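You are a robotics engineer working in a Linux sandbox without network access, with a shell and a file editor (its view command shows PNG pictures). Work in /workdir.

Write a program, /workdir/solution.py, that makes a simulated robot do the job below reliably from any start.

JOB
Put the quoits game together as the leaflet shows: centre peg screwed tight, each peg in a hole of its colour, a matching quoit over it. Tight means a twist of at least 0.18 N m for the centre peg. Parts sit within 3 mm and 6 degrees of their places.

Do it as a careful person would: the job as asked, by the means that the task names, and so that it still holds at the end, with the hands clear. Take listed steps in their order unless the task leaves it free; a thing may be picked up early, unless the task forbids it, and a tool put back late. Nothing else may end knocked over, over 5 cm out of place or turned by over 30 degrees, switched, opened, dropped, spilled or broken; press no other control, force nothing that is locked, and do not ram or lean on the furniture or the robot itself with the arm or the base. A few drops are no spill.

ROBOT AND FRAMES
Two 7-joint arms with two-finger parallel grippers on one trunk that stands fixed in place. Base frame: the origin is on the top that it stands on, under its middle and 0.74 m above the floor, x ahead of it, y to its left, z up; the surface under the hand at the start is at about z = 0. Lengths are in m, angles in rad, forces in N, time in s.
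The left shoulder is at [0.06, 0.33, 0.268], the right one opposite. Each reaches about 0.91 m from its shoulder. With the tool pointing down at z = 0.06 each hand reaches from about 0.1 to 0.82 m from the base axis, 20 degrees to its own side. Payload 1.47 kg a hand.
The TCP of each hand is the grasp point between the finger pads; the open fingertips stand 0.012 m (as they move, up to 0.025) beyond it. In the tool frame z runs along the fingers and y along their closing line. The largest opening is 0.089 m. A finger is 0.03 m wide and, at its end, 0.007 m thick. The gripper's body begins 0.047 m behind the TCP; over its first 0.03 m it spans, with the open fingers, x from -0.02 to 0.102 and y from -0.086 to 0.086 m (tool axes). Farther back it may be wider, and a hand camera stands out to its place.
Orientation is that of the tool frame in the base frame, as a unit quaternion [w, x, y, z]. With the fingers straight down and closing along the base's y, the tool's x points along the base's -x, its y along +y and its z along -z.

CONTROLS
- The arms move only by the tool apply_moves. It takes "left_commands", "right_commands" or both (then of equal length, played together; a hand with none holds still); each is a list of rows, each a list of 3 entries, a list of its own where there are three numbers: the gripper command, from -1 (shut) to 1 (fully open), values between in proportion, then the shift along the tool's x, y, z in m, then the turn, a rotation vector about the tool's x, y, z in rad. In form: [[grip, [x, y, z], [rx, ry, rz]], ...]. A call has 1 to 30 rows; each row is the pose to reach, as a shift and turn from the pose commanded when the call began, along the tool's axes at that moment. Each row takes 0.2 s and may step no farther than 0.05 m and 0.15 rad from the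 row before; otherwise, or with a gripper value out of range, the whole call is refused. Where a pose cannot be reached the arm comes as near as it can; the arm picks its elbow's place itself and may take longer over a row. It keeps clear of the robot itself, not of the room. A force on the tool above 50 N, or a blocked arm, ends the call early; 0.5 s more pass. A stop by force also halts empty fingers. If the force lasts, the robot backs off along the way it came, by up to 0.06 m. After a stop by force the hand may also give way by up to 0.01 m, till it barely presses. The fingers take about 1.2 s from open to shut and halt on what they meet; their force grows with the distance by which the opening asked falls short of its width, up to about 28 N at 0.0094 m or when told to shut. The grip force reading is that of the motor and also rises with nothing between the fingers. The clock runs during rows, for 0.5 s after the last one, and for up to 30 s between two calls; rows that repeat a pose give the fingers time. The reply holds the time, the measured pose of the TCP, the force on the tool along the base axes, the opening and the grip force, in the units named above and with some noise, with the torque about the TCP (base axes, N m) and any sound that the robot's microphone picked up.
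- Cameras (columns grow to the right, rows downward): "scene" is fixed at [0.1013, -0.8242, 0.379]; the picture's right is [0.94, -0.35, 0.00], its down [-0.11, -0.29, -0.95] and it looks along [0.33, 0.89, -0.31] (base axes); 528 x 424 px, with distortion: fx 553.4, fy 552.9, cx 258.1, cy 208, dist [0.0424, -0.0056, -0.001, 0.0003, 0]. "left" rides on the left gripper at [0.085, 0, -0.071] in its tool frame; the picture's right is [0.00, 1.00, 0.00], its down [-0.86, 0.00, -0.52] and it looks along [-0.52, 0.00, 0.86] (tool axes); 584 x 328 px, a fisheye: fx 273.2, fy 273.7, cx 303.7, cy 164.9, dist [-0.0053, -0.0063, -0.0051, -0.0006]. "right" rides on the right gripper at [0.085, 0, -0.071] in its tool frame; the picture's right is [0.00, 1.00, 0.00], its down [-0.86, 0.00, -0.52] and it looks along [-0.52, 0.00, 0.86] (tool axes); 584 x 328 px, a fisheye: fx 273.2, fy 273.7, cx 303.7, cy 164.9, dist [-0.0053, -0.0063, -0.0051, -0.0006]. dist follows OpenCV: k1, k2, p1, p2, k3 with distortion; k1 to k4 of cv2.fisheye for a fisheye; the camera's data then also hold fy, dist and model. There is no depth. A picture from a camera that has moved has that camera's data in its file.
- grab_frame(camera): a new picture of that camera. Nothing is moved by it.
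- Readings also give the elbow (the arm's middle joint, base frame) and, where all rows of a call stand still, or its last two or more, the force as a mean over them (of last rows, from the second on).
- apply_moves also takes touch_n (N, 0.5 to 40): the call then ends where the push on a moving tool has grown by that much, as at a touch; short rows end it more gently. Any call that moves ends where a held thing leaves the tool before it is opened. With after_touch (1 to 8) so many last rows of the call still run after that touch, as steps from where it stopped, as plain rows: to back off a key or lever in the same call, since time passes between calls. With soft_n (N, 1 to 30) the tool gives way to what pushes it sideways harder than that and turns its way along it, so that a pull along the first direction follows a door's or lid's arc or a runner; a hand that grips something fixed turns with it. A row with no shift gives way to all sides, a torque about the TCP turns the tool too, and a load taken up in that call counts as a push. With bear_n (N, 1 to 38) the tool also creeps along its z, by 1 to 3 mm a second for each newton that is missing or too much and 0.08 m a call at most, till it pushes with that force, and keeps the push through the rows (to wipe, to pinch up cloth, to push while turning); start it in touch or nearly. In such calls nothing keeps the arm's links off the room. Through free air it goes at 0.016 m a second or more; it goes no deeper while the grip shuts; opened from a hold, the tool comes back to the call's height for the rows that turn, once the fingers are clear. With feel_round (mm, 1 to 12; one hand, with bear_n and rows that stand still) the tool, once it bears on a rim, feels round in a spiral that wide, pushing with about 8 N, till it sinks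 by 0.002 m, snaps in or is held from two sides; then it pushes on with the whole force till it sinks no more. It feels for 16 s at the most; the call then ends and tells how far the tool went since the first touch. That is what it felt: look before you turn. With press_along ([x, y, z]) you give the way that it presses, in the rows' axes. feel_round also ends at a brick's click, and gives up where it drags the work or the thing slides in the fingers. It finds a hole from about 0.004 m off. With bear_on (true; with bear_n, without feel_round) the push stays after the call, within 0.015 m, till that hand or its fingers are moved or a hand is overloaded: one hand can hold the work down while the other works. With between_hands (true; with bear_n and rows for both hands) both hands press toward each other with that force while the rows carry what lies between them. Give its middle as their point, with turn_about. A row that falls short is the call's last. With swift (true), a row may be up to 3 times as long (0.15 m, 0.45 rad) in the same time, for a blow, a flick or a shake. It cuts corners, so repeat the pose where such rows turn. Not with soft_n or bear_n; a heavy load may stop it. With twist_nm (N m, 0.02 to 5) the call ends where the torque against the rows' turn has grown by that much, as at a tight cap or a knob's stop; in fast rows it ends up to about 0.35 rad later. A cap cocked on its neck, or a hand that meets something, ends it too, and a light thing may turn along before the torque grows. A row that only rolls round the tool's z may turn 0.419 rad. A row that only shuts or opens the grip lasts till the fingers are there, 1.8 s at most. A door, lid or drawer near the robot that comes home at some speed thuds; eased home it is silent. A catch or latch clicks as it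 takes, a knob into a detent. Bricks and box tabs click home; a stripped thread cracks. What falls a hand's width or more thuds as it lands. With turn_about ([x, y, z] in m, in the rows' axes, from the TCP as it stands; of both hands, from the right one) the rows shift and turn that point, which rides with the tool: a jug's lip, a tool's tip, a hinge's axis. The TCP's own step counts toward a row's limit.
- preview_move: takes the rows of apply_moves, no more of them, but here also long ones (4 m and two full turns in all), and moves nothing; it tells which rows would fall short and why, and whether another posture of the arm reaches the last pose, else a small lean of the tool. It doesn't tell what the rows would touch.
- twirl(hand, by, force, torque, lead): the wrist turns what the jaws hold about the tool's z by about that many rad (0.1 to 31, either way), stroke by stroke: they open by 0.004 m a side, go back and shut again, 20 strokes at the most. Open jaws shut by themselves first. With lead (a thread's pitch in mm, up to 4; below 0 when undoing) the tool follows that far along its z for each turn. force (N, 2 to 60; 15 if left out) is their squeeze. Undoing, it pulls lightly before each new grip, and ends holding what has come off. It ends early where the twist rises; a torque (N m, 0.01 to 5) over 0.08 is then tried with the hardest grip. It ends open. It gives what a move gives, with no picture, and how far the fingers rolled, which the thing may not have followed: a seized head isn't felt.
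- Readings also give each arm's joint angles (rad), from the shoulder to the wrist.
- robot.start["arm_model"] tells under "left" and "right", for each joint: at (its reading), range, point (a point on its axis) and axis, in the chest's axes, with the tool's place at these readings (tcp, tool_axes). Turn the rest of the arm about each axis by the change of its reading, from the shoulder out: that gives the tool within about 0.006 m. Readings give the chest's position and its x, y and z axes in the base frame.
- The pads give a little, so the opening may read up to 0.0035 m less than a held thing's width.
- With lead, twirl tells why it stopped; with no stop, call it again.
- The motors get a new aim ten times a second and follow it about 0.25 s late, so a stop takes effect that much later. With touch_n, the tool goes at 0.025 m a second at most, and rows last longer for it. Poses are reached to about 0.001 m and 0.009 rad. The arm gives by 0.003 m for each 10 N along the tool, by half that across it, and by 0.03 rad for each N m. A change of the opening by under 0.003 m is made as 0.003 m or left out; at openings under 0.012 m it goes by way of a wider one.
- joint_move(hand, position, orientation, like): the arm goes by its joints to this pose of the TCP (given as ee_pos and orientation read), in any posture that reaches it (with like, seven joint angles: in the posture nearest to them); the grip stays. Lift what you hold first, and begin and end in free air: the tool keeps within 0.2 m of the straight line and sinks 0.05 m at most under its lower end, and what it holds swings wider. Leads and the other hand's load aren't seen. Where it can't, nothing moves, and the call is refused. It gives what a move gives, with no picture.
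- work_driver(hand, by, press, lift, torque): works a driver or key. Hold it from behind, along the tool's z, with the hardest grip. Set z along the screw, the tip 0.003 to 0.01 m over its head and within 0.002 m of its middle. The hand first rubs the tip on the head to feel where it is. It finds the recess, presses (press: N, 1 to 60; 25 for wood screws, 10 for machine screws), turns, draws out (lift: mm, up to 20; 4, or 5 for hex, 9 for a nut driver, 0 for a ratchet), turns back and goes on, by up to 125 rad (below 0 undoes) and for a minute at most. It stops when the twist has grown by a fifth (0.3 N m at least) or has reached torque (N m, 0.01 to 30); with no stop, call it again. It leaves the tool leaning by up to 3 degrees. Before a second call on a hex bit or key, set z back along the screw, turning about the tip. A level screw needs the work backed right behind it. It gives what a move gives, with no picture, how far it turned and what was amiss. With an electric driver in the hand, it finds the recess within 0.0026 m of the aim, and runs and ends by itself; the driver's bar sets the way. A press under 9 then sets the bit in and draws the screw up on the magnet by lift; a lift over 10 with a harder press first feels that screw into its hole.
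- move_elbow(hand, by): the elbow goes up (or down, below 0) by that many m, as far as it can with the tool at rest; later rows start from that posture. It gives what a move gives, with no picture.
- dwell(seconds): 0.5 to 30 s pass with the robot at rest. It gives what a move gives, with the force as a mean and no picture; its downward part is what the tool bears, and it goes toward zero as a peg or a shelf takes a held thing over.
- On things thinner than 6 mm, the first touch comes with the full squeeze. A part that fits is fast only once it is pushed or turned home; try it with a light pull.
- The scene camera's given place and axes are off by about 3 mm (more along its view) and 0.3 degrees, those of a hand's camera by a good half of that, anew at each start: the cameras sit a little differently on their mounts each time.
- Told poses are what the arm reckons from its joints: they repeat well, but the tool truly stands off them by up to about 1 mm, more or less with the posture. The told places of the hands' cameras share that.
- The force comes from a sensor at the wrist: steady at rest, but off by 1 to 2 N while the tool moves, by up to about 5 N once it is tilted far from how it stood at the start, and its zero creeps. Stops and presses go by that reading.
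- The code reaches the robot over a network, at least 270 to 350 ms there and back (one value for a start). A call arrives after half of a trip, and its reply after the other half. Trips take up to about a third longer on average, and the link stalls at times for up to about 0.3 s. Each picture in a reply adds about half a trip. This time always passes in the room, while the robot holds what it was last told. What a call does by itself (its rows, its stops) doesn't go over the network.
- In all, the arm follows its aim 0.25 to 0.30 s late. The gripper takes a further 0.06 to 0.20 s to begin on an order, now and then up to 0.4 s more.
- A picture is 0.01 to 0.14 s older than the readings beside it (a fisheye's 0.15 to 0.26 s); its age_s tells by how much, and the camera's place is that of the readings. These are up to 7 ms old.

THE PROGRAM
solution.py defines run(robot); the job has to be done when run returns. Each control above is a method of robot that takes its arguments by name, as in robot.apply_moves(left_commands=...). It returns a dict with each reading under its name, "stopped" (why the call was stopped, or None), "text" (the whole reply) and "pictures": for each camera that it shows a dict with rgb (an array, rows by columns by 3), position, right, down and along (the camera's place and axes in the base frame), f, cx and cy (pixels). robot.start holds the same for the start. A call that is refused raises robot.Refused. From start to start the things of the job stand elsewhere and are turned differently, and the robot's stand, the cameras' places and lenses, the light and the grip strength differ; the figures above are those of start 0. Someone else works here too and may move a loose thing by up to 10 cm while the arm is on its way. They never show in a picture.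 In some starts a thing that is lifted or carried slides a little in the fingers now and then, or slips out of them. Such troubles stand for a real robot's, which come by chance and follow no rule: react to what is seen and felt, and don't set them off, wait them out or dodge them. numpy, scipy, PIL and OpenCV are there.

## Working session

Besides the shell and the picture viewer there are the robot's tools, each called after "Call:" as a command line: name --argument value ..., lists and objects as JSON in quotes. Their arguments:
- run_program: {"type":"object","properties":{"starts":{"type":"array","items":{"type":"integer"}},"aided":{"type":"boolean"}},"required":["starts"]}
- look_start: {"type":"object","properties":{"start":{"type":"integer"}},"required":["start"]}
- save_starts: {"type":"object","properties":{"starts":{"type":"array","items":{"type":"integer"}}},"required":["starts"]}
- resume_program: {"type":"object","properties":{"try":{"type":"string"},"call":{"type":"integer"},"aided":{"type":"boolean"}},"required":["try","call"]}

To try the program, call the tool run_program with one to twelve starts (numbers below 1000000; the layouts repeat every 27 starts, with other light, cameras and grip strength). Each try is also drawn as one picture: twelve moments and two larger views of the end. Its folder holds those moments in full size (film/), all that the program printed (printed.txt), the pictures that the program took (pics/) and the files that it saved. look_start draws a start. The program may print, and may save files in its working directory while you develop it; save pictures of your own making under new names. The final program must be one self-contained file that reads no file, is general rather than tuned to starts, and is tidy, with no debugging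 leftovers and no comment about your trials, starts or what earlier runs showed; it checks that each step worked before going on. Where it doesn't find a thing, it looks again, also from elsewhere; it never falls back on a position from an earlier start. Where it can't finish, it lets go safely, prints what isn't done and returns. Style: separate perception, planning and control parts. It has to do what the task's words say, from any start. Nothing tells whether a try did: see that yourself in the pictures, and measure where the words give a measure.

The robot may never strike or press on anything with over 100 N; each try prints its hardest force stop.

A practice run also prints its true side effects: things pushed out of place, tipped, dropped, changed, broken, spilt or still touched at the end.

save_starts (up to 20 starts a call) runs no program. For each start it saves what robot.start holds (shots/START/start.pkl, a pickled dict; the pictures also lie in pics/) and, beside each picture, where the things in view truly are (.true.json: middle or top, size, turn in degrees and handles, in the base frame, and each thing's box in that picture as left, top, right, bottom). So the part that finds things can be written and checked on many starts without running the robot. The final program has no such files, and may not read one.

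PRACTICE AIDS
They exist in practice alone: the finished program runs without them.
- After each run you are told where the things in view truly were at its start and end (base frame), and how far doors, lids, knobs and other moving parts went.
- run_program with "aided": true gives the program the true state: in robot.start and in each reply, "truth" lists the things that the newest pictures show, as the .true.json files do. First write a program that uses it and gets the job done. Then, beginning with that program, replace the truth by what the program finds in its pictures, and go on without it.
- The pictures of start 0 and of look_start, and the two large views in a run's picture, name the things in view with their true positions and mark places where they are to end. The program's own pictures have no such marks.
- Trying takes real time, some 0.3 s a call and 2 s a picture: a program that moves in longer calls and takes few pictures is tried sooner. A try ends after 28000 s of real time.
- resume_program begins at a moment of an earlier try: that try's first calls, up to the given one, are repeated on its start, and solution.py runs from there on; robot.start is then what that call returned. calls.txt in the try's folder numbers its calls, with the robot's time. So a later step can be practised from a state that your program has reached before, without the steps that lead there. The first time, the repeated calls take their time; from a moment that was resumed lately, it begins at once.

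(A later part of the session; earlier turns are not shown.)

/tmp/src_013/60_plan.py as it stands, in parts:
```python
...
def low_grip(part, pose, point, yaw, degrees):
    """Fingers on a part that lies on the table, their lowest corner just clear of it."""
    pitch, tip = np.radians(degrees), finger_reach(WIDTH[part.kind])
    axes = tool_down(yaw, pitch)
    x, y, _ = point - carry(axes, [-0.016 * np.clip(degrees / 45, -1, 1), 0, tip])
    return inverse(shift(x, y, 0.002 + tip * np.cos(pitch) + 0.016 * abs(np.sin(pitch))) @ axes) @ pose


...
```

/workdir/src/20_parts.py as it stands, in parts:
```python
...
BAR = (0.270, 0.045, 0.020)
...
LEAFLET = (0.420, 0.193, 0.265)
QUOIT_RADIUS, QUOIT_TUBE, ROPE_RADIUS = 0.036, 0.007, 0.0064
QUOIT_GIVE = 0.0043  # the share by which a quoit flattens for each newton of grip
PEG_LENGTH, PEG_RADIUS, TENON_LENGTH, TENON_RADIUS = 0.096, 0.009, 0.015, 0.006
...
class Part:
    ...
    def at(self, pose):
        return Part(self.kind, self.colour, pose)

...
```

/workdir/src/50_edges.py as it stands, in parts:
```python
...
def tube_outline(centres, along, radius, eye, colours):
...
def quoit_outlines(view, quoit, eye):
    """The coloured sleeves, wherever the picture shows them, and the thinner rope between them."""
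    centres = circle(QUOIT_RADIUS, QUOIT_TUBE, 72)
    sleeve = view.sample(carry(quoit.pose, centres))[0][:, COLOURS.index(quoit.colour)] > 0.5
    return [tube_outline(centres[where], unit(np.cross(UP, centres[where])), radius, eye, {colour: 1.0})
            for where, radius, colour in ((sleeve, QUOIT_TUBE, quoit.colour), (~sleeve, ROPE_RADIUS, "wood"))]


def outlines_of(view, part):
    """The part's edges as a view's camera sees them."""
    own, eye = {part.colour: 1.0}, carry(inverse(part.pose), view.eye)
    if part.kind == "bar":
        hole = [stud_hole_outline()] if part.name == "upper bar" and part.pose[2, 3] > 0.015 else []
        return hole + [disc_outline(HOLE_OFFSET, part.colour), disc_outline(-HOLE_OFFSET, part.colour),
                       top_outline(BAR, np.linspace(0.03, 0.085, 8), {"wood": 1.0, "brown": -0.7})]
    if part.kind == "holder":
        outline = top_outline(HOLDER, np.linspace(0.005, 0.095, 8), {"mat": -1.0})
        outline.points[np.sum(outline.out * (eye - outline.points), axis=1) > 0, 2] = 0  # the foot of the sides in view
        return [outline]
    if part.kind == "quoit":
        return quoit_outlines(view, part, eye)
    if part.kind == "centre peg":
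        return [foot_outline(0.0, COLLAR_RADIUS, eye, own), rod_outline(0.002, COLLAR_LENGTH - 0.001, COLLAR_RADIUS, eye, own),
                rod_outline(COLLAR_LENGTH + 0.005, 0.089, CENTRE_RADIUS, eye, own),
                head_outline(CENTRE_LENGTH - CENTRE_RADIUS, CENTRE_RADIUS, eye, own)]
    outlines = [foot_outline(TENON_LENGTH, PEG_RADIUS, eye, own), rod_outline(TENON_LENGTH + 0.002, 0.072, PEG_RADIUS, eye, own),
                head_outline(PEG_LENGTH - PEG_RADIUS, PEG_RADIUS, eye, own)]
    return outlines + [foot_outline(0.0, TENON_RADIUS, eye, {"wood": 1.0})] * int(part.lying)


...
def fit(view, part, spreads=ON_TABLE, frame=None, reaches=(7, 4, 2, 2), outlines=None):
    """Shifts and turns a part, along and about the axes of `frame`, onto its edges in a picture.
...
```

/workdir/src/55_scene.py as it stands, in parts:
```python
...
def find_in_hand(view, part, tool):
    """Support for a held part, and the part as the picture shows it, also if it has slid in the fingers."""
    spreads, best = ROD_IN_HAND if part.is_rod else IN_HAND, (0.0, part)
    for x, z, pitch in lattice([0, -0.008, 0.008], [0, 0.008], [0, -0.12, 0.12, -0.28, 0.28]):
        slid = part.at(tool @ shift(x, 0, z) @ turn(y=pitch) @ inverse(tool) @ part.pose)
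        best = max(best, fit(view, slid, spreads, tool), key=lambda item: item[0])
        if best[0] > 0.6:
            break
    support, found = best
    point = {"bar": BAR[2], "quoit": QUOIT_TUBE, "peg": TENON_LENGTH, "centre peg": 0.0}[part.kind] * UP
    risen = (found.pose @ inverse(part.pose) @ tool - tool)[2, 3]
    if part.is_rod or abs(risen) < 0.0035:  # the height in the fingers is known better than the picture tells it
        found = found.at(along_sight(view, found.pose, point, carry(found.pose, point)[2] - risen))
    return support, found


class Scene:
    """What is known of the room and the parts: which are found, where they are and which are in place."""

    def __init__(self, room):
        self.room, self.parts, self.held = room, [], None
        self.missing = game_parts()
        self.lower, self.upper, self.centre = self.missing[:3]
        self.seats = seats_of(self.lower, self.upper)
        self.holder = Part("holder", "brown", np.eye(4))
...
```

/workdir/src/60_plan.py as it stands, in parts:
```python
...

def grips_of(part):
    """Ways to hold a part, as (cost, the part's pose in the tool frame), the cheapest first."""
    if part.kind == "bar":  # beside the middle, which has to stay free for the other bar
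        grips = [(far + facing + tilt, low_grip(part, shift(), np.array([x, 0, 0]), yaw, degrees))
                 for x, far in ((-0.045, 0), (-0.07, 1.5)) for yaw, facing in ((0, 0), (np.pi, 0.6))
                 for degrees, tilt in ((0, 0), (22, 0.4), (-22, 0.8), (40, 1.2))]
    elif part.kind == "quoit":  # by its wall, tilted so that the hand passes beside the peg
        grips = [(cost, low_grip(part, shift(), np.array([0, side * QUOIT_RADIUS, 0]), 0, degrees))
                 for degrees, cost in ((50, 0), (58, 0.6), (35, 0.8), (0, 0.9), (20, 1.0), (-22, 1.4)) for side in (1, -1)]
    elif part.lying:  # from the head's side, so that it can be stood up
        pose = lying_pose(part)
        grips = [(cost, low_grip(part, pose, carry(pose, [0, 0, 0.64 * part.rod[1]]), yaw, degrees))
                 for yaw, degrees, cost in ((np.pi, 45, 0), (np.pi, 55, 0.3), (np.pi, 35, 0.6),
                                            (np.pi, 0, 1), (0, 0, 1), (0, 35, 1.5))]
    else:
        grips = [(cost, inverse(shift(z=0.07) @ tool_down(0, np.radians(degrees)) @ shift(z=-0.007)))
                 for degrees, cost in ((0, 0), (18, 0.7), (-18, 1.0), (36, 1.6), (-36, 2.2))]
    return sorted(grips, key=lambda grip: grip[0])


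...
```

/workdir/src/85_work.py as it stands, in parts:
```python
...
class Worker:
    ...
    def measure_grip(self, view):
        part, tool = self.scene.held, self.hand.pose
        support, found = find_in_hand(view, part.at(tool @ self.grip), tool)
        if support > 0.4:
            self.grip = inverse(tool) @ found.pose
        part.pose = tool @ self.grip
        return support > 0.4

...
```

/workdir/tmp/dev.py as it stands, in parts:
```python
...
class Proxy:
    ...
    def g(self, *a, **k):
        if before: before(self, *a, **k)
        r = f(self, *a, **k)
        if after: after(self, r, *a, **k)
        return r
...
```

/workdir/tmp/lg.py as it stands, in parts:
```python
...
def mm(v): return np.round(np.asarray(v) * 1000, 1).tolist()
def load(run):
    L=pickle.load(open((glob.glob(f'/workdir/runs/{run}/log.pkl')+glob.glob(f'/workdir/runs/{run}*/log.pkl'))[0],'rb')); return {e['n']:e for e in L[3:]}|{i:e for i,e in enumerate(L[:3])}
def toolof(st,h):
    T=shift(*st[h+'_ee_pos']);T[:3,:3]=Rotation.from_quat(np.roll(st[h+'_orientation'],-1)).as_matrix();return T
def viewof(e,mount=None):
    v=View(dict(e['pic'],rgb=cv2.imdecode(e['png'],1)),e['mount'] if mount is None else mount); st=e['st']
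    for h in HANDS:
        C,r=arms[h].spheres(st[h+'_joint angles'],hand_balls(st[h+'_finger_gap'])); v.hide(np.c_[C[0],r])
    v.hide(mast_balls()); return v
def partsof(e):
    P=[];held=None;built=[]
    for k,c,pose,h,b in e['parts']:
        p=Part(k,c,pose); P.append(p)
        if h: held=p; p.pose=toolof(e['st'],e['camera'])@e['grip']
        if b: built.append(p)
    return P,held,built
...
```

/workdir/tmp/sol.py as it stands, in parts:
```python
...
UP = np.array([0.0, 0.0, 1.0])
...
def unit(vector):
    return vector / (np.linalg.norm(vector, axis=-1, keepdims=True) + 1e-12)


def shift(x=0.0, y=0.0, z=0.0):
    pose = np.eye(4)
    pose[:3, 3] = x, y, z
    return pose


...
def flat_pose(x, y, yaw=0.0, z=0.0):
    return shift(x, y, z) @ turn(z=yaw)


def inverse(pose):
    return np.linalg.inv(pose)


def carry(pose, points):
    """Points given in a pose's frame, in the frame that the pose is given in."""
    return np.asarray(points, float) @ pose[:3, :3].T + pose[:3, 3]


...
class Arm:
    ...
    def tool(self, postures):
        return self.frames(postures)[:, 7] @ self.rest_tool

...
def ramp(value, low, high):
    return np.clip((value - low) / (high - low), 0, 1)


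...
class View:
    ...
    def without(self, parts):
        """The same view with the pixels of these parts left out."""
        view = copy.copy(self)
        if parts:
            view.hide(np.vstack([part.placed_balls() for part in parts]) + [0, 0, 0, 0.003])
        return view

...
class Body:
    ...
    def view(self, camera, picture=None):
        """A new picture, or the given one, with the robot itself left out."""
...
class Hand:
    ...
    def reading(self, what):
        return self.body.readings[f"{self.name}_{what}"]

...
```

```bash
cd /workdir; cat > tmp/ed.py <<'P'
def sub(f,a,b,c=1):
    f='/workdir/src/'+f if not f.startswith('/') else f
    s=open(f).read(); assert a in s,(f,a); open(f,'w').write(s.replace(a,b) if c==0 else s.replace(a,b,c))
P
cd tmp; python3 - <<'P'
from ed import sub
sub('20_parts.py',"0.036, 0.007, 0.0064","0.0357, 0.007, 0.0067")
sub('50_edges.py','''    """The coloured sleeves, wherever the picture shows them, and the thinner rope between them."""''','''    """The coloured sleeves, wherever the picture shows them, and the rope; undersides are lost in shadow."""''')
sub('50_edges.py','''    return [tube_outline(centres[where], unit(np.cross(UP, centres[where])), radius, eye, {colour: 1.0})
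            for where, radius, colour in ((sleeve, QUOIT_TUBE, quoit.colour), (~sleeve, ROPE_RADIUS, "wood"))]
''','''    outlines = [tube_outline(centres[where], unit(np.cross(UP, centres[where])), radius, eye, {colour: 1.0})
                for where, radius, colour in ((sleeve, QUOIT_TUBE, quoit.colour), (~sleeve, ROPE_RADIUS, "wood"))]
    return [outline.where(outline.out[:, 2] > -0.3) for outline in outlines]
''')
sub('55_scene.py','''    point = {"bar": BAR[2], "quoit": QUOIT_TUBE, "peg": TENON_LENGTH, "centre peg": 0.0}[part.kind] * UP''','''    point = {"bar": BAR[2], "peg": TENON_LENGTH, "centre peg": 0.0}[part.kind] * UP''')
sub('55_scene.py','''class Scene:''','''def find_quoit_in_hand(view, quoit, tool, squeeze):
    """Like `find_in_hand`. The fingers flatten a quoit along their closing line; it can only slide across that."""
    level = flat_pose(*tool[:2, 3], np.arctan2(-tool[0, 1], tool[1, 1]))
    flattened = tool @ np.diag([1, 1 - QUOIT_GIVE * squeeze, 1, 1]) @ inverse(tool) @ quoit.pose
    fits = [fit(view, quoit.at(shift(*x * level[:3, 0]) @ flattened), (0.006, 0.002, 0, 0, 0, 0), level)
            for x in (0, -0.008, 0.008)]
    support, found = max(fits, key=lambda item: item[0])
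    slide = (found.pose - flattened)[:3, 3] @ level[:3, 0]
    return support, quoit.at(shift(*slide * level[:3, 0]) @ quoit.pose)


class Scene:''')
sub('60_plan.py','''        grips = [(cost, low_grip(part, shift(), np.array([0, side * QUOIT_RADIUS, 0]), 0, degrees))
                 for degrees, cost in ((50, 0), (58, 0.6), (35, 0.8), (0, 0.9), (20, 1.0), (-22, 1.4)) for side in (1, -1)]
''','''        grips = [(cost, low_grip(part, shift(), np.array([0, side * wall_radius(degrees), 0]), 0, degrees))
                 for degrees, cost in ((50, 0), (58, 0.6), (35, 0.8), (0, 0.9), (20, 1.0), (-22, 1.4)) for side in (1, -1)]
''')
sub('60_plan.py','''def grips_of(part):''','''def wall_radius(degrees):
    """From a held quoit's middle to that of the fingers; the more upright the inner pad, the longer the chord it spans."""
    return QUOIT_RADIUS - 0.0022 + 0.0012 * ramp(abs(degrees), 0, 45)


def grips_of(part):''')
sub('85_work.py','''        support, found = find_in_hand(view, part.at(tool @ self.grip), tool)
''','''        if part.kind == "quoit":
            pegs = [other for other in self.scene.built if other.is_rod]
            support, found = find_quoit_in_hand(view.without(pegs), part.at(tool @ self.grip), tool, self.hand.reading("grip_force"))
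        else:
            support, found = find_in_hand(view, part.at(tool @ self.grip), tool)
''')
P
cd ..; ./build.sh; cd tmp; cat > q5.py <<'P'
from lg import *
ims=[]
for run in ('013_start21','013_start16'):
    L=load(run)
    for n,e in L.items():
        if not e['parts']: continue
        P,held,built=partsof(e)
        if not held or held.kind!='quoit': continue
        v=viewof(e); tool=toolof(e['st'],e['camera'])
        T=[t for t in e['truth'] if 'quoit' in t['name']]
        t=min(T,key=lambda t:np.linalg.norm(np.array(t['centre'])-tool[:3,3]))
        c=carry(inverse(tool),t['centre'])
        grip=min([g for _,g in grips_of(held)[:2]],key=lambda g:abs(g[1,3]-c[1]))
        p=held.at(tool@grip); v=v.without([b for b in built if b.is_rod])
        s,f=find_quoit_in_hand(v,p,tool,e['st'][e['camera']+'_grip_force'])
        level=flat_pose(0,0,np.arctan2(-tool[0,1],tool[1,1]))
        err=lambda q:mm(carry(inverse(level),carry(q.pose,[0,0,.007])-t['centre']))
        print(run,n,'planned',err(p),'sup %.2f'%s,'found',err(f))
P
python3 q5.py
```

```text
013_start21 10 planned [-1.2, -0.3, -0.3] sup 0.75 found [0.4, -0.3, -0.3]
013_start21 48 planned [-0.2, 0.1, 0.3] sup 0.60 found [-0.1, 0.1, 0.3]
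013_start21 49 planned [0.0, -0.2, 0.3] sup 0.45 found [0.7, -0.2, 0.3]
013_start21 50 planned [0.5, 0.5, 0.2] sup 0.67 found [0.7, 0.5, 0.2]
013_start21 51 planned [1.0, 0.4, 0.3] sup 0.64 found [1.3, 0.4, 0.3]
013_start21 52 planned [0.4, 0.7, 1.0] sup 0.64 found [1.4, 0.7, 1.0]
013_start21 56 planned [-2.1, -0.3, -0.7] sup 0.43 found [-0.2, -0.3, -0.7]
013_start21 57 planned [-2.5, 0.1, -0.4] sup 0.54 found [-0.3, 0.1, -0.4]
013_start21 58 planned [-1.9, -0.0, -1.0] sup 0.61 found [0.4, -0.0, -1.0]
013_start21 59 planned [-2.4, 0.3, -0.4] sup 0.60 found [-0.4, 0.3, -0.4]
013_start21 60 planned [-1.7, 0.0, 0.2] sup 0.61 found [0.3, 0.0, 0.2]
013_start21 61 planned [-1.3, -0.1, -0.0] sup 0.55 found [0.4, -0.1, -0.0]
013_start21 62 planned [-1.2, 0.0, 0.1] sup 0.59 found [0.6, 0.0, 0.1]
013_start21 63 planned [-1.8, -0.4, -0.4] sup 0.59 found [-0.4, -0.4, -0.4]
013_start21 64 planned [-2.2, 0.2, -0.3] sup 0.54 found [-0.2, 0.2, -0.3]
013_start16 84 planned [0.3, 0.0, 0.0] sup 0.62 found [0.4, 0.0, 0.0]
013_start16 85 planned [0.1, -0.5, -0.6] sup 0.57 found [0.2, -0.5, -0.6]
013_start16 86 planned [-0.2, -0.4, -0.7] sup 0.49 found [0.3, -0.4, -0.7]
013_start16 87 planned [0.2, 0.2, 0.7] sup 0.68 found [1.1, 0.2, 0.7]
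013_start16 90 planned [-1.7, 0.3, -0.5] sup 0.49 found [-0.4, 0.3, -0.5]
013_start16 91 planned [-2.4, 0.2, -0.7] sup 0.47 found [-1.0, 0.2, -0.7]
013_start16 92 planned [-2.0, 0.6, -0.8] sup 0.34 found [-1.4, 0.6, -0.8]
013_start16 93 planned [-1.3, 0.3, -0.5] sup 0.55 found [-0.1, 0.3, -0.5]
013_start16 96 planned [-2.5, 0.2, -0.6] sup 0.47 found [-1.5, 0.2, -0.6]
013_start16 97 planned [-2.3, 0.2, -0.3] sup 0.55 found [-0.7, 0.2, -0.3]
013_start16 98 planned [-1.0, -0.4, -1.4] sup 0.55 found [-0.9, -0.4, -1.4]
013_start16 99 planned [-0.5, -0.2, -0.6] sup 0.58 found [0.3, -0.2, -0.6]
013_start16 100 planned [-1.0, 0.6, -0.5] sup 0.58 found [-0.4, 0.6, -0.5]
```

```bash
cd /workdir; cut -c1-220 runs/013_start2/printed.txt | head -30; echo; cut -c1-220 runs/013_start9/printed.txt | head -50
```

```text
[   8   22 p8 c9]   stock 9 missing []
[   8   24 p8 c9] survey: missing [] mounts {'left': ([1.3, 1.9, -0.3], [-1.1, -0.2, -0.6]), 'right': ([-1.1, -0.2, 1.2], [0.7, 0.4, 0.8])} 
      lb[0.299 0.099] ub[0.412 0.556] cp[0.53  0.286]L rp[0.531 0.455] rp[0.57  0.484] bp[0.61  0.513] bp[0.492 0.423] rq[0.322 0.35 ] rq[0.106 0.099] bq[0.381 0.209] bq[ 0.134 -0.149] h[0.547 0.468]
[   8   30 p8 c9] site [0.275 0.025] 105.0
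[   8   30 p8 c9] TAKE lower bar right cost 0.7 at [0.299 0.099 0.01 ] tilt 0 q [ 1.1  0.2 -0.   2.   0.   0.9  2.1]
[  25   46 p9 c13]   track rq[-2.8,-1.6,0.0] bq[-1.4,1.1,0.0] lb[-2.0,-0.7,-0.0]y0.6
[  37   58 p9 c17]   took True 0.0448 26.9
[  37   58 p9 c17]  BRING [[0.275, 0.025]]
[  41   66 p10 c19]   in hand 0.91 d [-1.9, 0.4, 0.0] rot [-0.1, 0.1, -0.2] origin moved [-1.8, 0.3, -0.1] [0.3,-2.8,-0.2]y0.1
[  41   66 p10 c19]   track bq[-1.5,-3.0,0.0]
[  43   68 p10 c20]   q [ 0.9 -0.1  0.1  2.5  0.   0.8 -0.9]
[  51   79 p10 c22]    touch True [-0.4, 0.2, -0.2] F [-0.3, 0.1, -1.7]
[  51   79 p10 c22]   let go at [274.6, 25.2, -0.2] F [-0.3, 0.1, -1.7]
[  54   84 p11 c25]   track bq[-1.4,-3.1,0.0] lb[-0.0,-1.7,0.0]y0.1
[  54   84 p11 c25] TAKE upper bar left cost 2.3 at [0.412 0.556 0.01 ] tilt 0 q [-0.6 -0.2  0.   2.5 -0.   0.8 -0.1]
Trouble: the right arm finds no free way
[  61   95 p11 c27] TAKE upper bar left cost 2.4 at [0.412 0.556 0.01 ] tilt 0 q [-0.6 -0.2  0.   2.5 -0.   0.8 -0.1]
Trouble: the right arm finds no free way
[  69  107 p11 c29] TAKE upper bar left cost 2.4 at [0.412 0.556 0.01 ] tilt 0 q [-0.6 -0.2  0.   2.5 -0.   0.8 -0.1]
Trouble: the right arm finds no free way
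[  77  120 p11 c31] TAKE upper bar left cost 2.4 at [0.412 0.556 0.01 ] tilt 0 q [-0.6 -0.2  0.   2.5 -0.   0.8 -0.1]
Trouble: the right arm finds no free way
[  86  134 p11 c33] TAKE upper bar left cost 2.4 at [0.412 0.556 0.01 ] tilt 0 q [-0.6 -0.2  0.   2.5 -0.   0.8 -0.1]
Trouble: the right arm finds no free way
[  95  147 p11 c35] TAKE upper bar left cost 2.4 at [0.412 0.556 0.01 ] tilt 0 q [-0.6 -0.2  0.   2.5 -0.   0.8 -0.1]
Trouble: the right arm finds no free way
[ 103  160 p11 c37] CAPPED
[ 103  160 p11 c37] END

[   8   23 p8 c9]   stock 9 missing []
[   8   25 p8 c9] survey: missing [] mounts {'left': ([0.4, 0.7, 0.4], [-1.1, -0.8, -0.6]), 'right': ([0.1, 0.7, -0.1], [-1.0, -0.5, -0.2])} 
      lb[0.43 0.14] ub[0.291 0.436] cp[0.736 0.446]L rp[0.567 0.402] rp[0.533 0.364] bp[0.5   0.328] bp[0.6   0.439] rq[0.411 0.269] rq[0.102 0.124] bq[0.248 0.178] bq[ 0.168 -0.169] h[0.545 0.38 ]
[   8   35 p8 c9] site [ 0.325 -0.05 ] 60.0
[   8   35 p8 c9] TAKE lower bar left cost 0.6 at [0.43 0.14 0.01] tilt 0 q [ 0.4 -0.  -0.   2.4  0.   0.8 -1.8]
Trouble: the right arm finds no free way
[  31   59 p8 c11] TAKE lower bar left cost 0.7 at [0.43 0.14 0.01] tilt 0 q [ 0.6 -0.1  0.   2.4  0.   0.8  1.5]
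Trouble: the right arm finds no free way
[  39   71 p8 c13] TAKE lower bar left cost 0.7 at [0.43 0.14 0.01] tilt 0 q [ 0.6 -0.1  0.   2.4  0.   0.8  1.5]
Trouble: the right arm finds no free way
[  48   83 p8 c15] TAKE lower bar left cost 0.8 at [0.43 0.14 0.01] tilt 0 q [ 0.6 -0.1  0.   2.4  0.   0.8  1.5]
Trouble: the right arm finds no free way
[  56   95 p8 c17] TAKE lower bar left cost 0.8 at [0.43 0.14 0.01] tilt 0 q [ 0.6 -0.1  0.   2.4  0.   0.8  1.5]
Trouble: the right arm finds no free way
[  64  107 p8 c19] TAKE lower bar right cost 0.8 at [0.43 0.14 0.01] tilt 0 q [ 0.9  0.4 -0.   1.8  0.   0.9 -0. ]
[  72  116 p9 c22]   track bq[-2.0,-1.0,0.0] lb[-1.0,-1.6,0.0]y-0.3
[  84  129 p9 c26]   took True 0.0451 27.2
[  84  129 p9 c26]  BRING [[0.325, -0.05]]
[  87  135 p10 c28]   in hand 0.90 d [-1.4, 0.4, 0.0] rot [0.5, -0.2, 0.2] origin moved [-1.4, 0.3, 0.1] [-0.7,-2.8,-0.1]y-0.3t0/0.8
[  87  135 p10 c28]   track 
[  89  137 p10 c29]   q [ 0.8 -0.3  0.   2.6 -0.   0.8 -0.3]
[  97  149 p10 c31]    touch True [0.0, -0.3, 0.2] F [0.0, -0.3, -1.8]
[  97  149 p10 c31]   let go at [325.0, -50.3, 0.2] F [0.0, -0.3, -1.8]
[ 100  154 p11 c34]   track lb[-0.6,-1.3,0.0]y-0.3
[ 100  155 p11 c34] TAKE upper bar right cost 2.9 at [0.291 0.436 0.01 ] tilt 22 q [ 1.3  0.7 -0.   1.4  0.1  0.6 -0.1]
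[ 109  164 p12 c38]   track rq[0.6,-1.1,0.0] h[0.7,-0.6,-0.0]y-0.1 ub[-0.7,-1.1,0.0]y-0.4
[ 122  179 p12 c42]   took True 0.0451 27.3
[ 122  179 p12 c42]  BRING [[0.325, -0.049]]
[ 126  188 p13 c45]   in hand 0.85 d [0.0, 1.1, 0.0] rot [-0.4, 0.0, -0.1] origin moved [0.1, 1.4, -0.0] [-1.0,-0.9,0.8]y0.5
[ 126  188 p13 c45]   track rq[-0.8,-5.1,0.0] bq[-2.3,-1.9,0.0] lb[-0.9,-0.3,-0.0]y-0.1
[ 128  190 p13 c46]   q [ 1.  -0.1  0.2  2.5 -0.5  0.9  2. ]
[ 133  198 p14 c48]   in hand 0.98 d [0.4, -0.1, 0.2] rot [-0.2, 0.0, -0.0] origin moved [0.5, 0.1, 0.1] [-1.1,-1.2,0.0]y-0.1t1/0.3
[ 133  199 p14 c48]   seat True [-0.6,-0.7,0.0]y-0.2 [325.4, -48.7]
[ 142  211 p14 c51]    touch True [0.3, 0.5, 0.3] F [0.1, -0.4, 0.7]
[ 143  214 p14 c52]    press True [0.1, 0.3, 0.2]
[ 143  214 p14 c52]   let go at [325.4, -48.4, 0.2] F [-0.1, -0.5, 1.1]
[ 147  220 p15 c55]   seat True [-0.5,-1.5,0.0]y-0.2 [325.5, -48.5]
[ 147  220 p15 c55]   seated upper bar 1.00 off [0.1, 0.3] lean 0.0 [-0.5,-1.2,0.0]y-0.2
[ 147  220 p15 c55] SHIFT centre peg
[ 147  220 p15 c55] TAKE centre peg left cost 1.6 at [0.736 0.446 0.014] tilt 45 q [-0.6  1.   0.4  1.   0.5  1.3 -1.9]
Trouble: the right arm finds no free way
[ 155  233 p15 c57] CAPPED
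[ 155  233 p15 c57] END
```

```bash
cd /workdir; grep -v "^\[.*   roll\|  track \|in hand\|  seat " runs/013_start16/printed.txt | cut -c1-200 | head -150
```

```text
[   8   23 p8 c9]   stock 9 missing ['blue peg']
[   8   25 p8 c9] survey: missing ['blue peg'] mounts {'left': ([1.4, 1.5, 0.2], [-2.3, 2.1, 0.8]), 'right': ([0.1, -0.2, 1.0], [0.3, 0.7, 0.3])} 
      lb[0.195 0.369] ub[0.374 0.166] cp[0.23  0.017]L rp[0.064 0.198] rp[0.106 0.225] bp[0.144 0.253] rq[0.289 0.536] rq[0.598 0.557] bq[0.496 0.404] bq[0.473 0.63 ] h[0.092 0.211]
[   8   28 p8 c9]   stock 9 missing ['blue peg']
[   8   28 p8 c9]  LOOK AT [0.02 0.17 0.06]
[  26   44 p9 c13]   stock 10 missing []
[  26   50 p9 c13] site [0.35 0.15] 0.0
[  26   50 p9 c13] SHIFT upper bar
[  26   52 p9 c13] TAKE upper bar right cost 1.0 at [0.374 0.166 0.01 ] tilt 22 q [ 1.   0.7  0.   1.3 -0.   1.5 -0. ]
[  54   79 p10 c21]   took True 0.0448 24.0
[  54   79 p10 c21]  BRING [[0.15, -0.025]]
[  58   87 p11 c24]   q [ 1.3 -0.2  0.1  2.5 -0.2  1.2 -0.4]
[  66   97 p11 c26]    touch True [-0.2, -0.1, -0.2] F [-0.5, 0.0, -0.3]
[  66   97 p11 c26]   let go at [149.8, -25.1, -0.2] F [-0.5, 0.0, -0.3]
[  70  103 p12 c29] TAKE lower bar right cost 1.1 at [0.195 0.369 0.01 ] tilt 22 q [ 1.2  0.8 -0.   1.2  0.4  1.1 -1.5]
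[  88  124 p13 c37]   took True 0.0448 23.9
[  88  124 p13 c37]  BRING [[0.35, 0.15]]
[  96  136 p14 c41]   q [ 0.8  0.7  0.1  1.3  0.2  1.4 -2.4]
[ 104  148 p14 c43]    touch True [0.3, 0.2, 0.5] F [0.2, -0.8, -0.9]
[ 104  148 p14 c43]   let go at [350.3, 150.2, 0.5] F [0.2, -0.8, -0.9]
[ 108  155 p15 c46] TAKE upper bar right cost 2.4 at [ 0.149 -0.025  0.01 ] tilt 22 q [ 1.3 -0.2  0.   2.5 -0.2  1.2 -0.4]
[ 126  176 p16 c53]   took True 0.0451 23.7
[ 126  176 p16 c53]  BRING [[0.349, 0.15]]
[ 130  184 p17 c56]   q [ 1.1  0.5 -0.   1.6 -0.2  1.4 -0.4]
[ 140  200 p18 c61]    touch True [0.7, -0.3, 20.6] F [0.0, -0.8, -2.2]
[ 140  202 p19 c62]    miss aim [0.0, 0.0] at [0.6, 1.4]
[ 147  212 p19 c64]    touch True [0.0, 0.2, 1.7] F [0.2, -0.6, -1.6]
[ 149  216 p19 c65]    press True [0.3, 0.5, 1.1]
[ 149  216 p19 c65]   let go at [350.8, 149.4, 1.1] F [-0.3, -1.3, -0.2]
[ 153  222 p20 c68]   seated upper bar 1.00 off [-0.5, -1.0] lean 0.0 [1.1,-0.5,0.0]y-0.3
[ 153  222 p20 c68] SHIFT centre peg
[ 153  222 p20 c68] TAKE centre peg left cost 1.1 at [0.234 0.016 0.014] tilt 45 q [ 1.9  0.6 -0.9  1.8  0.1  1.6  2.6]
[ 184  256 p21 c81]   took True 0.0248 23.4
[ 184  256 p21 c81]  BRING [[0.225, -0.025]]
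[ 190  266 p22 c84]   q [1.1 0.5 0.  1.5 0.  1.9 0.1]
[ 198  276 p22 c86]    touch True [0.8, 0.3, -0.0] F [1.0, -1.9, 1.1]
[ 198  276 p22 c86]   let go at [225.8, -24.7, -0.0] F [1.0, -1.9, 1.1]
[ 202  281 p23 c89] TAKE centre peg left cost 0.3 at [ 0.225 -0.023  0.058] tilt 0 q [ 1.1 -0.2 -0.   2.4 -0.   0.9  0.1]
[ 218  298 p24 c96]   took True 0.0248 24.2
[ 218  298 p24 c96]  BRING [[0.349, 0.15]]
[ 222  304 p25 c99]   q [ 0.6 -0.4 -0.   2.5  0.   1.1  0. ]
[ 232  319 p26 c103]    touch True [-0.1, -0.5, 4.9] F [0.5, -0.5, 0.2]
[ 233  322 p26 c104]    press True [-0.3, -0.7, 4.7]
[ 233  322 p26 c104]   let go at [348.3, 148.4, 24.7] F [0.0, 0.3, 0.5]
[ 237  328 p27 c107]   seated centre peg 0.91 off [-0.2, -0.0] lean 2.9 [-2.2,1.5,-4.6]t0/2.9
[ 237  328 p27 c107] SCREW
[ 334  456 p34 c152]    STOP apply_moves stopped in row 15 (left hand): the torque grew by the amount asked; the commanded pose is now the measured one
[ 364  508 p35 c172]   twist 0.21
[ 374  522 p36 c179]    STOP apply_moves stopped in row 2 (left hand): the torque grew by the amount asked; the commanded pose is now the measured one
[ 386  539 p37 c187]   twist 0.27
[ 391  546 p37 c190] TAKE blue peg right cost 0.5 at [0.027 0.164 0.055] tilt 0 q [ 1.6  0.1  0.   2.  -0.   1.   1.1]
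[ 421  579 p38 c202]   took True 0.0178 23.6
[ 421  579 p38 c202]  BRING [[0.357, 0.257], [0.358, 0.041]]
[ 426  587 p39 c205]   q [ 0.9  0.1  0.   2.1 -0.   1.   0.6]
[ 437  604 p40 c209]    touch True [0.4, -0.0, -0.2] F [0.4, -0.3, 0.6]
[ 438  607 p40 c210]    press True [0.5, -0.1, -0.2]
[ 438  607 p40 c210]   let go at [359.4, 40.4, 4.8] F [0.7, -0.3, 0.7]
[ 442  614 p41 c213]   seated blue peg 0.93 off [-0.0, -0.0] lean 0.4 [0.1,-0.3,-0.0]
[ 442  615 p41 c213] TAKE red peg right cost 1.1 at [0.064 0.198 0.055] tilt 18 q [ 1.6  0.1  0.   2.  -0.4  0.9  1.4]
[ 464  643 p42 c223]   took True 0.0178 24.3
[ 464  643 p42 c223]  BRING [[0.252, 0.148], [0.468, 0.149]]
[ 495  690 p43 c237]   q [ 0.8  0.4  0.1  1.8 -0.2  0.7  0.5]
[ 504  706 p44 c241]    touch True [-0.1, 0.1, 14.8] F [0.6, 0.4, 0.2]
[ 504  709 p45 c242]    miss aim [0.0, 0.0] at [0.4, 0.6]
[ 509  716 p45 c244]    touch True [0.6, -0.5, 14.8] F [0.5, 0.3, 0.5]
[ 509  719 p46 c245]    miss aim [0.0, -0.2] at [2.2, 0.9]
[ 516  729 p46 c248]    touch True [0.5, 0.7, 15.0] F [0.7, -0.2, 0.0]
[ 516  732 p47 c249]    miss aim [0.0, -0.2] at [-1.3, -1.3]
[ 524  744 p47 c253]    touch True [-0.1, 0.8, 15.8] F [0.9, -0.2, 0.4]
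[ 524  747 p48 c254]    miss aim [0.0, -0.2] at [-0.3, 0.5]
[ 529  755 p48 c256]    touch True [-0.0, -0.4, 15.3] F [0.3, 0.0, 0.2]
[ 529  757 p49 c257]    miss aim [0.0, -0.2] at [-0.7, 0.5]
[ 536  770 p49 c261]    touch True [0.6, -0.0, 15.2] F [0.6, -0.3, 0.1]
[ 536  772 p50 c262]    miss aim [0.0, -0.2] at [-0.1, -0.5]
[ 541  781 p50 c264]    touch True [-0.4, -0.0, 14.9] F [0.4, -0.2, -0.2]
[ 541  783 p51 c265]    miss aim [0.4, -0.2] at [0.5, -0.1]
[ 546  792 p51 c267]    touch True [-0.2, 0.1, 15.0] F [0.9, -0.1, 0.5]
[ 546  794 p52 c268]    miss aim [-0.6, -0.2] at [-19.0, -9.8]
[ 552  804 p52 c270]    touch True [-0.1, 0.5, 13.4] F [0.6, -0.2, 0.1]
Trouble: the lower bar is not seen under the red peg
[ 559  817 p53 c272] PUT BACK
[ 559  817 p53 c272]  BRING [[0.225, 0.0]]
[ 564  827 p54 c276]   q [ 1.2 -0.3  0.   2.6 -0.4  0.9  1.5]
[ 572  839 p54 c278]    touch True [-0.3, 0.2, 0.5] F [0.3, -0.7, 0.2]
[ 572  839 p54 c278]   let go at [224.7, 0.2, 0.5] F [0.3, -0.7, 0.2]
[ 576  846 p55 c281] TAKE red peg left cost 0.4 at [ 0.224 -0.001  0.048] tilt 0 q [ 1.1 -0.3 -0.   2.5 -0.   1.   0.1]
[ 603  876 p56 c291]   took True 0.0178 24.0
[ 603  876 p56 c291]  BRING [[0.25, 0.15], [0.466, 0.151]]
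[ 610  887 p57 c295]   q [ 0.4 -0.   0.   2.2  0.   1.   0.2]
[ 622  905 p58 c299]    touch True [-0.1, -0.3, 0.2] F [0.1, -0.3, 0.9]
[ 623  908 p58 c300]    press True [0.0, -0.3, 0.2]
[ 623  908 p58 c300]   let go at [465.3, 149.3, 5.2] F [0.1, -0.2, 0.7]
[ 627  914 p59 c303]   seated red peg 0.96 off [-0.0, 0.0] lean 0.0 [-0.2,0.6,-0.0]
[ 627  915 p59 c303] TAKE blue peg right cost 2.4 at [0.144 0.253 0.055] tilt 18 q [ 1.3  0.5 -0.   1.5  0.3  1.3  1.2]
Trouble: the right arm finds no free way
[ 632  922 p59 c305] TAKE red peg right cost 2.8 at [0.106 0.225 0.055] tilt 18 q [ 1.1  0.2  0.5  2.1 -0.4  0.7 -2.4]
[ 659  952 p60 c315]   took True 0.0178 23.7
[ 659  952 p60 c315]  BRING [[0.252, 0.148]]
[ 683  990 p61 c326]   q [ 1.3  0.4  0.   1.7 -0.2  1.3 -0.7]
[ 694 1007 p62 c332]    touch True [0.2, 0.4, 15.0] F [0.0, -0.6, -0.6]
[ 694 1010 p63 c333]    miss aim [0.0, 0.0] at [1.2, -1.5]
[ 700 1020 p63 c336]    touch True [-0.1, 0.0, 14.9] F [0.4, -0.5, -0.2]
[ 700 1023 p64 c337]    miss aim [0.0, 0.0] at [0.9, -1.5]
[ 708 1036 p64 c341]    touch True [0.3, 0.9, 14.5] F [0.5, -0.3, 0.1]
[ 708 1039 p65 c342]    miss aim [0.0, 0.0] at [-0.2, 1.3]
[ 716 1052 p65 c346]    touch True [-0.1, 0.6, 15.1] F [0.5, -0.5, 0.2]
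[ 716 1055 p66 c347]    miss aim [0.0, 0.0] at [-1.8, 3.7]
[ 722 1066 p66 c350]    touch True [-0.3, 0.3, 15.1] F [0.3, -0.7, -0.5]
[ 722 1068 p67 c351]    miss aim [0.0, 0.0] at [-0.6, 0.5]
[ 728 1078 p67 c353]    touch True [-0.2, 0.4, 6.9] F [-0.1, 0.1, -0.4]
[ 742 1111 p67 c362]    press False [-0.0, 1.1, 3.5]
[ 743 1117 p68 c364]    miss aim [0.2, 0.0] at [0.2, 0.4]
[ 752 1133 p68 c368]    touch True [-0.2, 0.8, 7.3] F [0.8, 0.2, 0.1]
[ 766 1163 p68 c377]    press False [-0.2, -0.3, 3.4]
[ 767 1169 p69 c379]    miss aim [0.0, -0.4] at [0.8, -1.1]
[ 772 1176 p69 c381]    touch True [0.2, 0.2, 16.4] F [0.5, -0.2, -0.4]
[ 772 1179 p70 c382]    miss aim [0.0, -0.4] at [0.8, -1.0]
[ 777 1188 p70 c384]    touch True [0.3, 1.0, 15.4] F [0.3, -0.5, -0.4]
[ 777 1190 p71 c385]    miss aim [-0.2, -0.4] at [0.4, -0.4]
[ 785 1203 p71 c389]    touch True [0.2, 1.2, 15.0] F [0.5, -0.2, -0.1]
[ 785 1206 p72 c390]    miss aim [-0.4, -0.2] at [0.2, 0.8]
[ 791 1216 p72 c393]    touch True [0.1, 0.4, 14.6] F [0.7, -0.6, 0.0]
[ 791 1219 p73 c394]    miss aim [-0.4, -0.2] at [-0.5, 0.8]
[ 798 1228 p73 c398]    touch True [0.2, 0.8, 15.4] F [1.1, -1.0, -0.5]
[ 798 1231 p74 c399]    miss aim [-0.4, -0.4] at [-0.4, 0.5]
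[ 804 1241 p74 c401]    touch True [-0.0, 0.2, 14.9] F [0.7, -0.5, -0.3]
[ 804 1244 p75 c402]    miss aim [-0.4, -0.4] at [-0.6, 0.4]
[ 811 1254 p75 c406]    touch True [0.1, -0.0, 15.3] F [0.7, -0.6, 0.0]
[ 811 1257 p76 c407]    miss aim [-0.4, -0.4] at [-0.5, -0.1]
[ 816 1264 p76 c409]    touch True [0.6, 0.5, 15.4] F [0.6, -0.6, -0.3]
[ 816 1267 p77 c410]    miss aim [-0.2, -0.8] at [-0.3, 1.4]
[ 825 1278 p77 c414]    touch True [0.9, 0.6, 5.6] F [0.9, 0.0, -0.1]
[ 833 1291 p77 c419]    press True [0.2, -0.4, 2.4]
[ 833 1291 p77 c419]   let go at [253.4, 144.1, 7.4] F [0.1, -0.2, -0.2]
[ 835 1293 p77 c420]    SOUND {'heard': 'thud'}
[ 837 1296 p78 c422]   seated red peg 0.00 off [0.0, 0.0] lean 0.0 [-214.7,-7.5,0.0]
[ 837 1296 p78 c422] TAKE blue peg right cost 1.6 at [0.144 0.253 0.055] tilt 18 q [ 1.3  0.4 -0.   1.7  0.4  1.   1.7]
[ 854 1311 p79 c429]   took True 0.0178 24.6
[ 854 1311 p79 c429]  BRING [[0.361, 0.253]]
[ 860 1319 p80 c432]   q [ 1.   0.7 -0.   1.2  0.4  1.3  1.4]
[ 871 1332 p81 c436]    touch True [-0.5, -0.3, 0.0] F [1.1, -0.2, -0.1]
[ 873 1334 p81 c437]    press True [-0.5, -0.1, 0.0]
[ 873 1334 p81 c437]   let go at [355.0, 252.5, 5.0] F [0.9, -0.7, 0.2]
[ 877 1339 p82 c440]   seated blue peg 1.00 off [-0.1, 0.0] lean 0.4 [-0.0,-0.3,-0.0]
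[ 877 1342 p82 c440] TAKE red quoit left cost 3.0 at [0.598 0.557 0.01 ] tilt 50 q [-0.1  0.8 -0.   1.2 -0.6  1.7  2.4]
[ 906 1367 p83 c452]   took True 0.0133 23.8
[ 906 1367 p83 c452]  BRING [[0.253, 0.138], [0.467, 0.152]]
[ 911 1375 p84 c455]   q [ 1.1  0.5 -0.4  1.8 -0.5  1.6  2.6]
[ 923 1392 p85 c461]    touch True [0.3, 0.2, 0.3] F [2.0, -2.7, 1.5]
Trouble: the red quoit is not seen in the fingers
```

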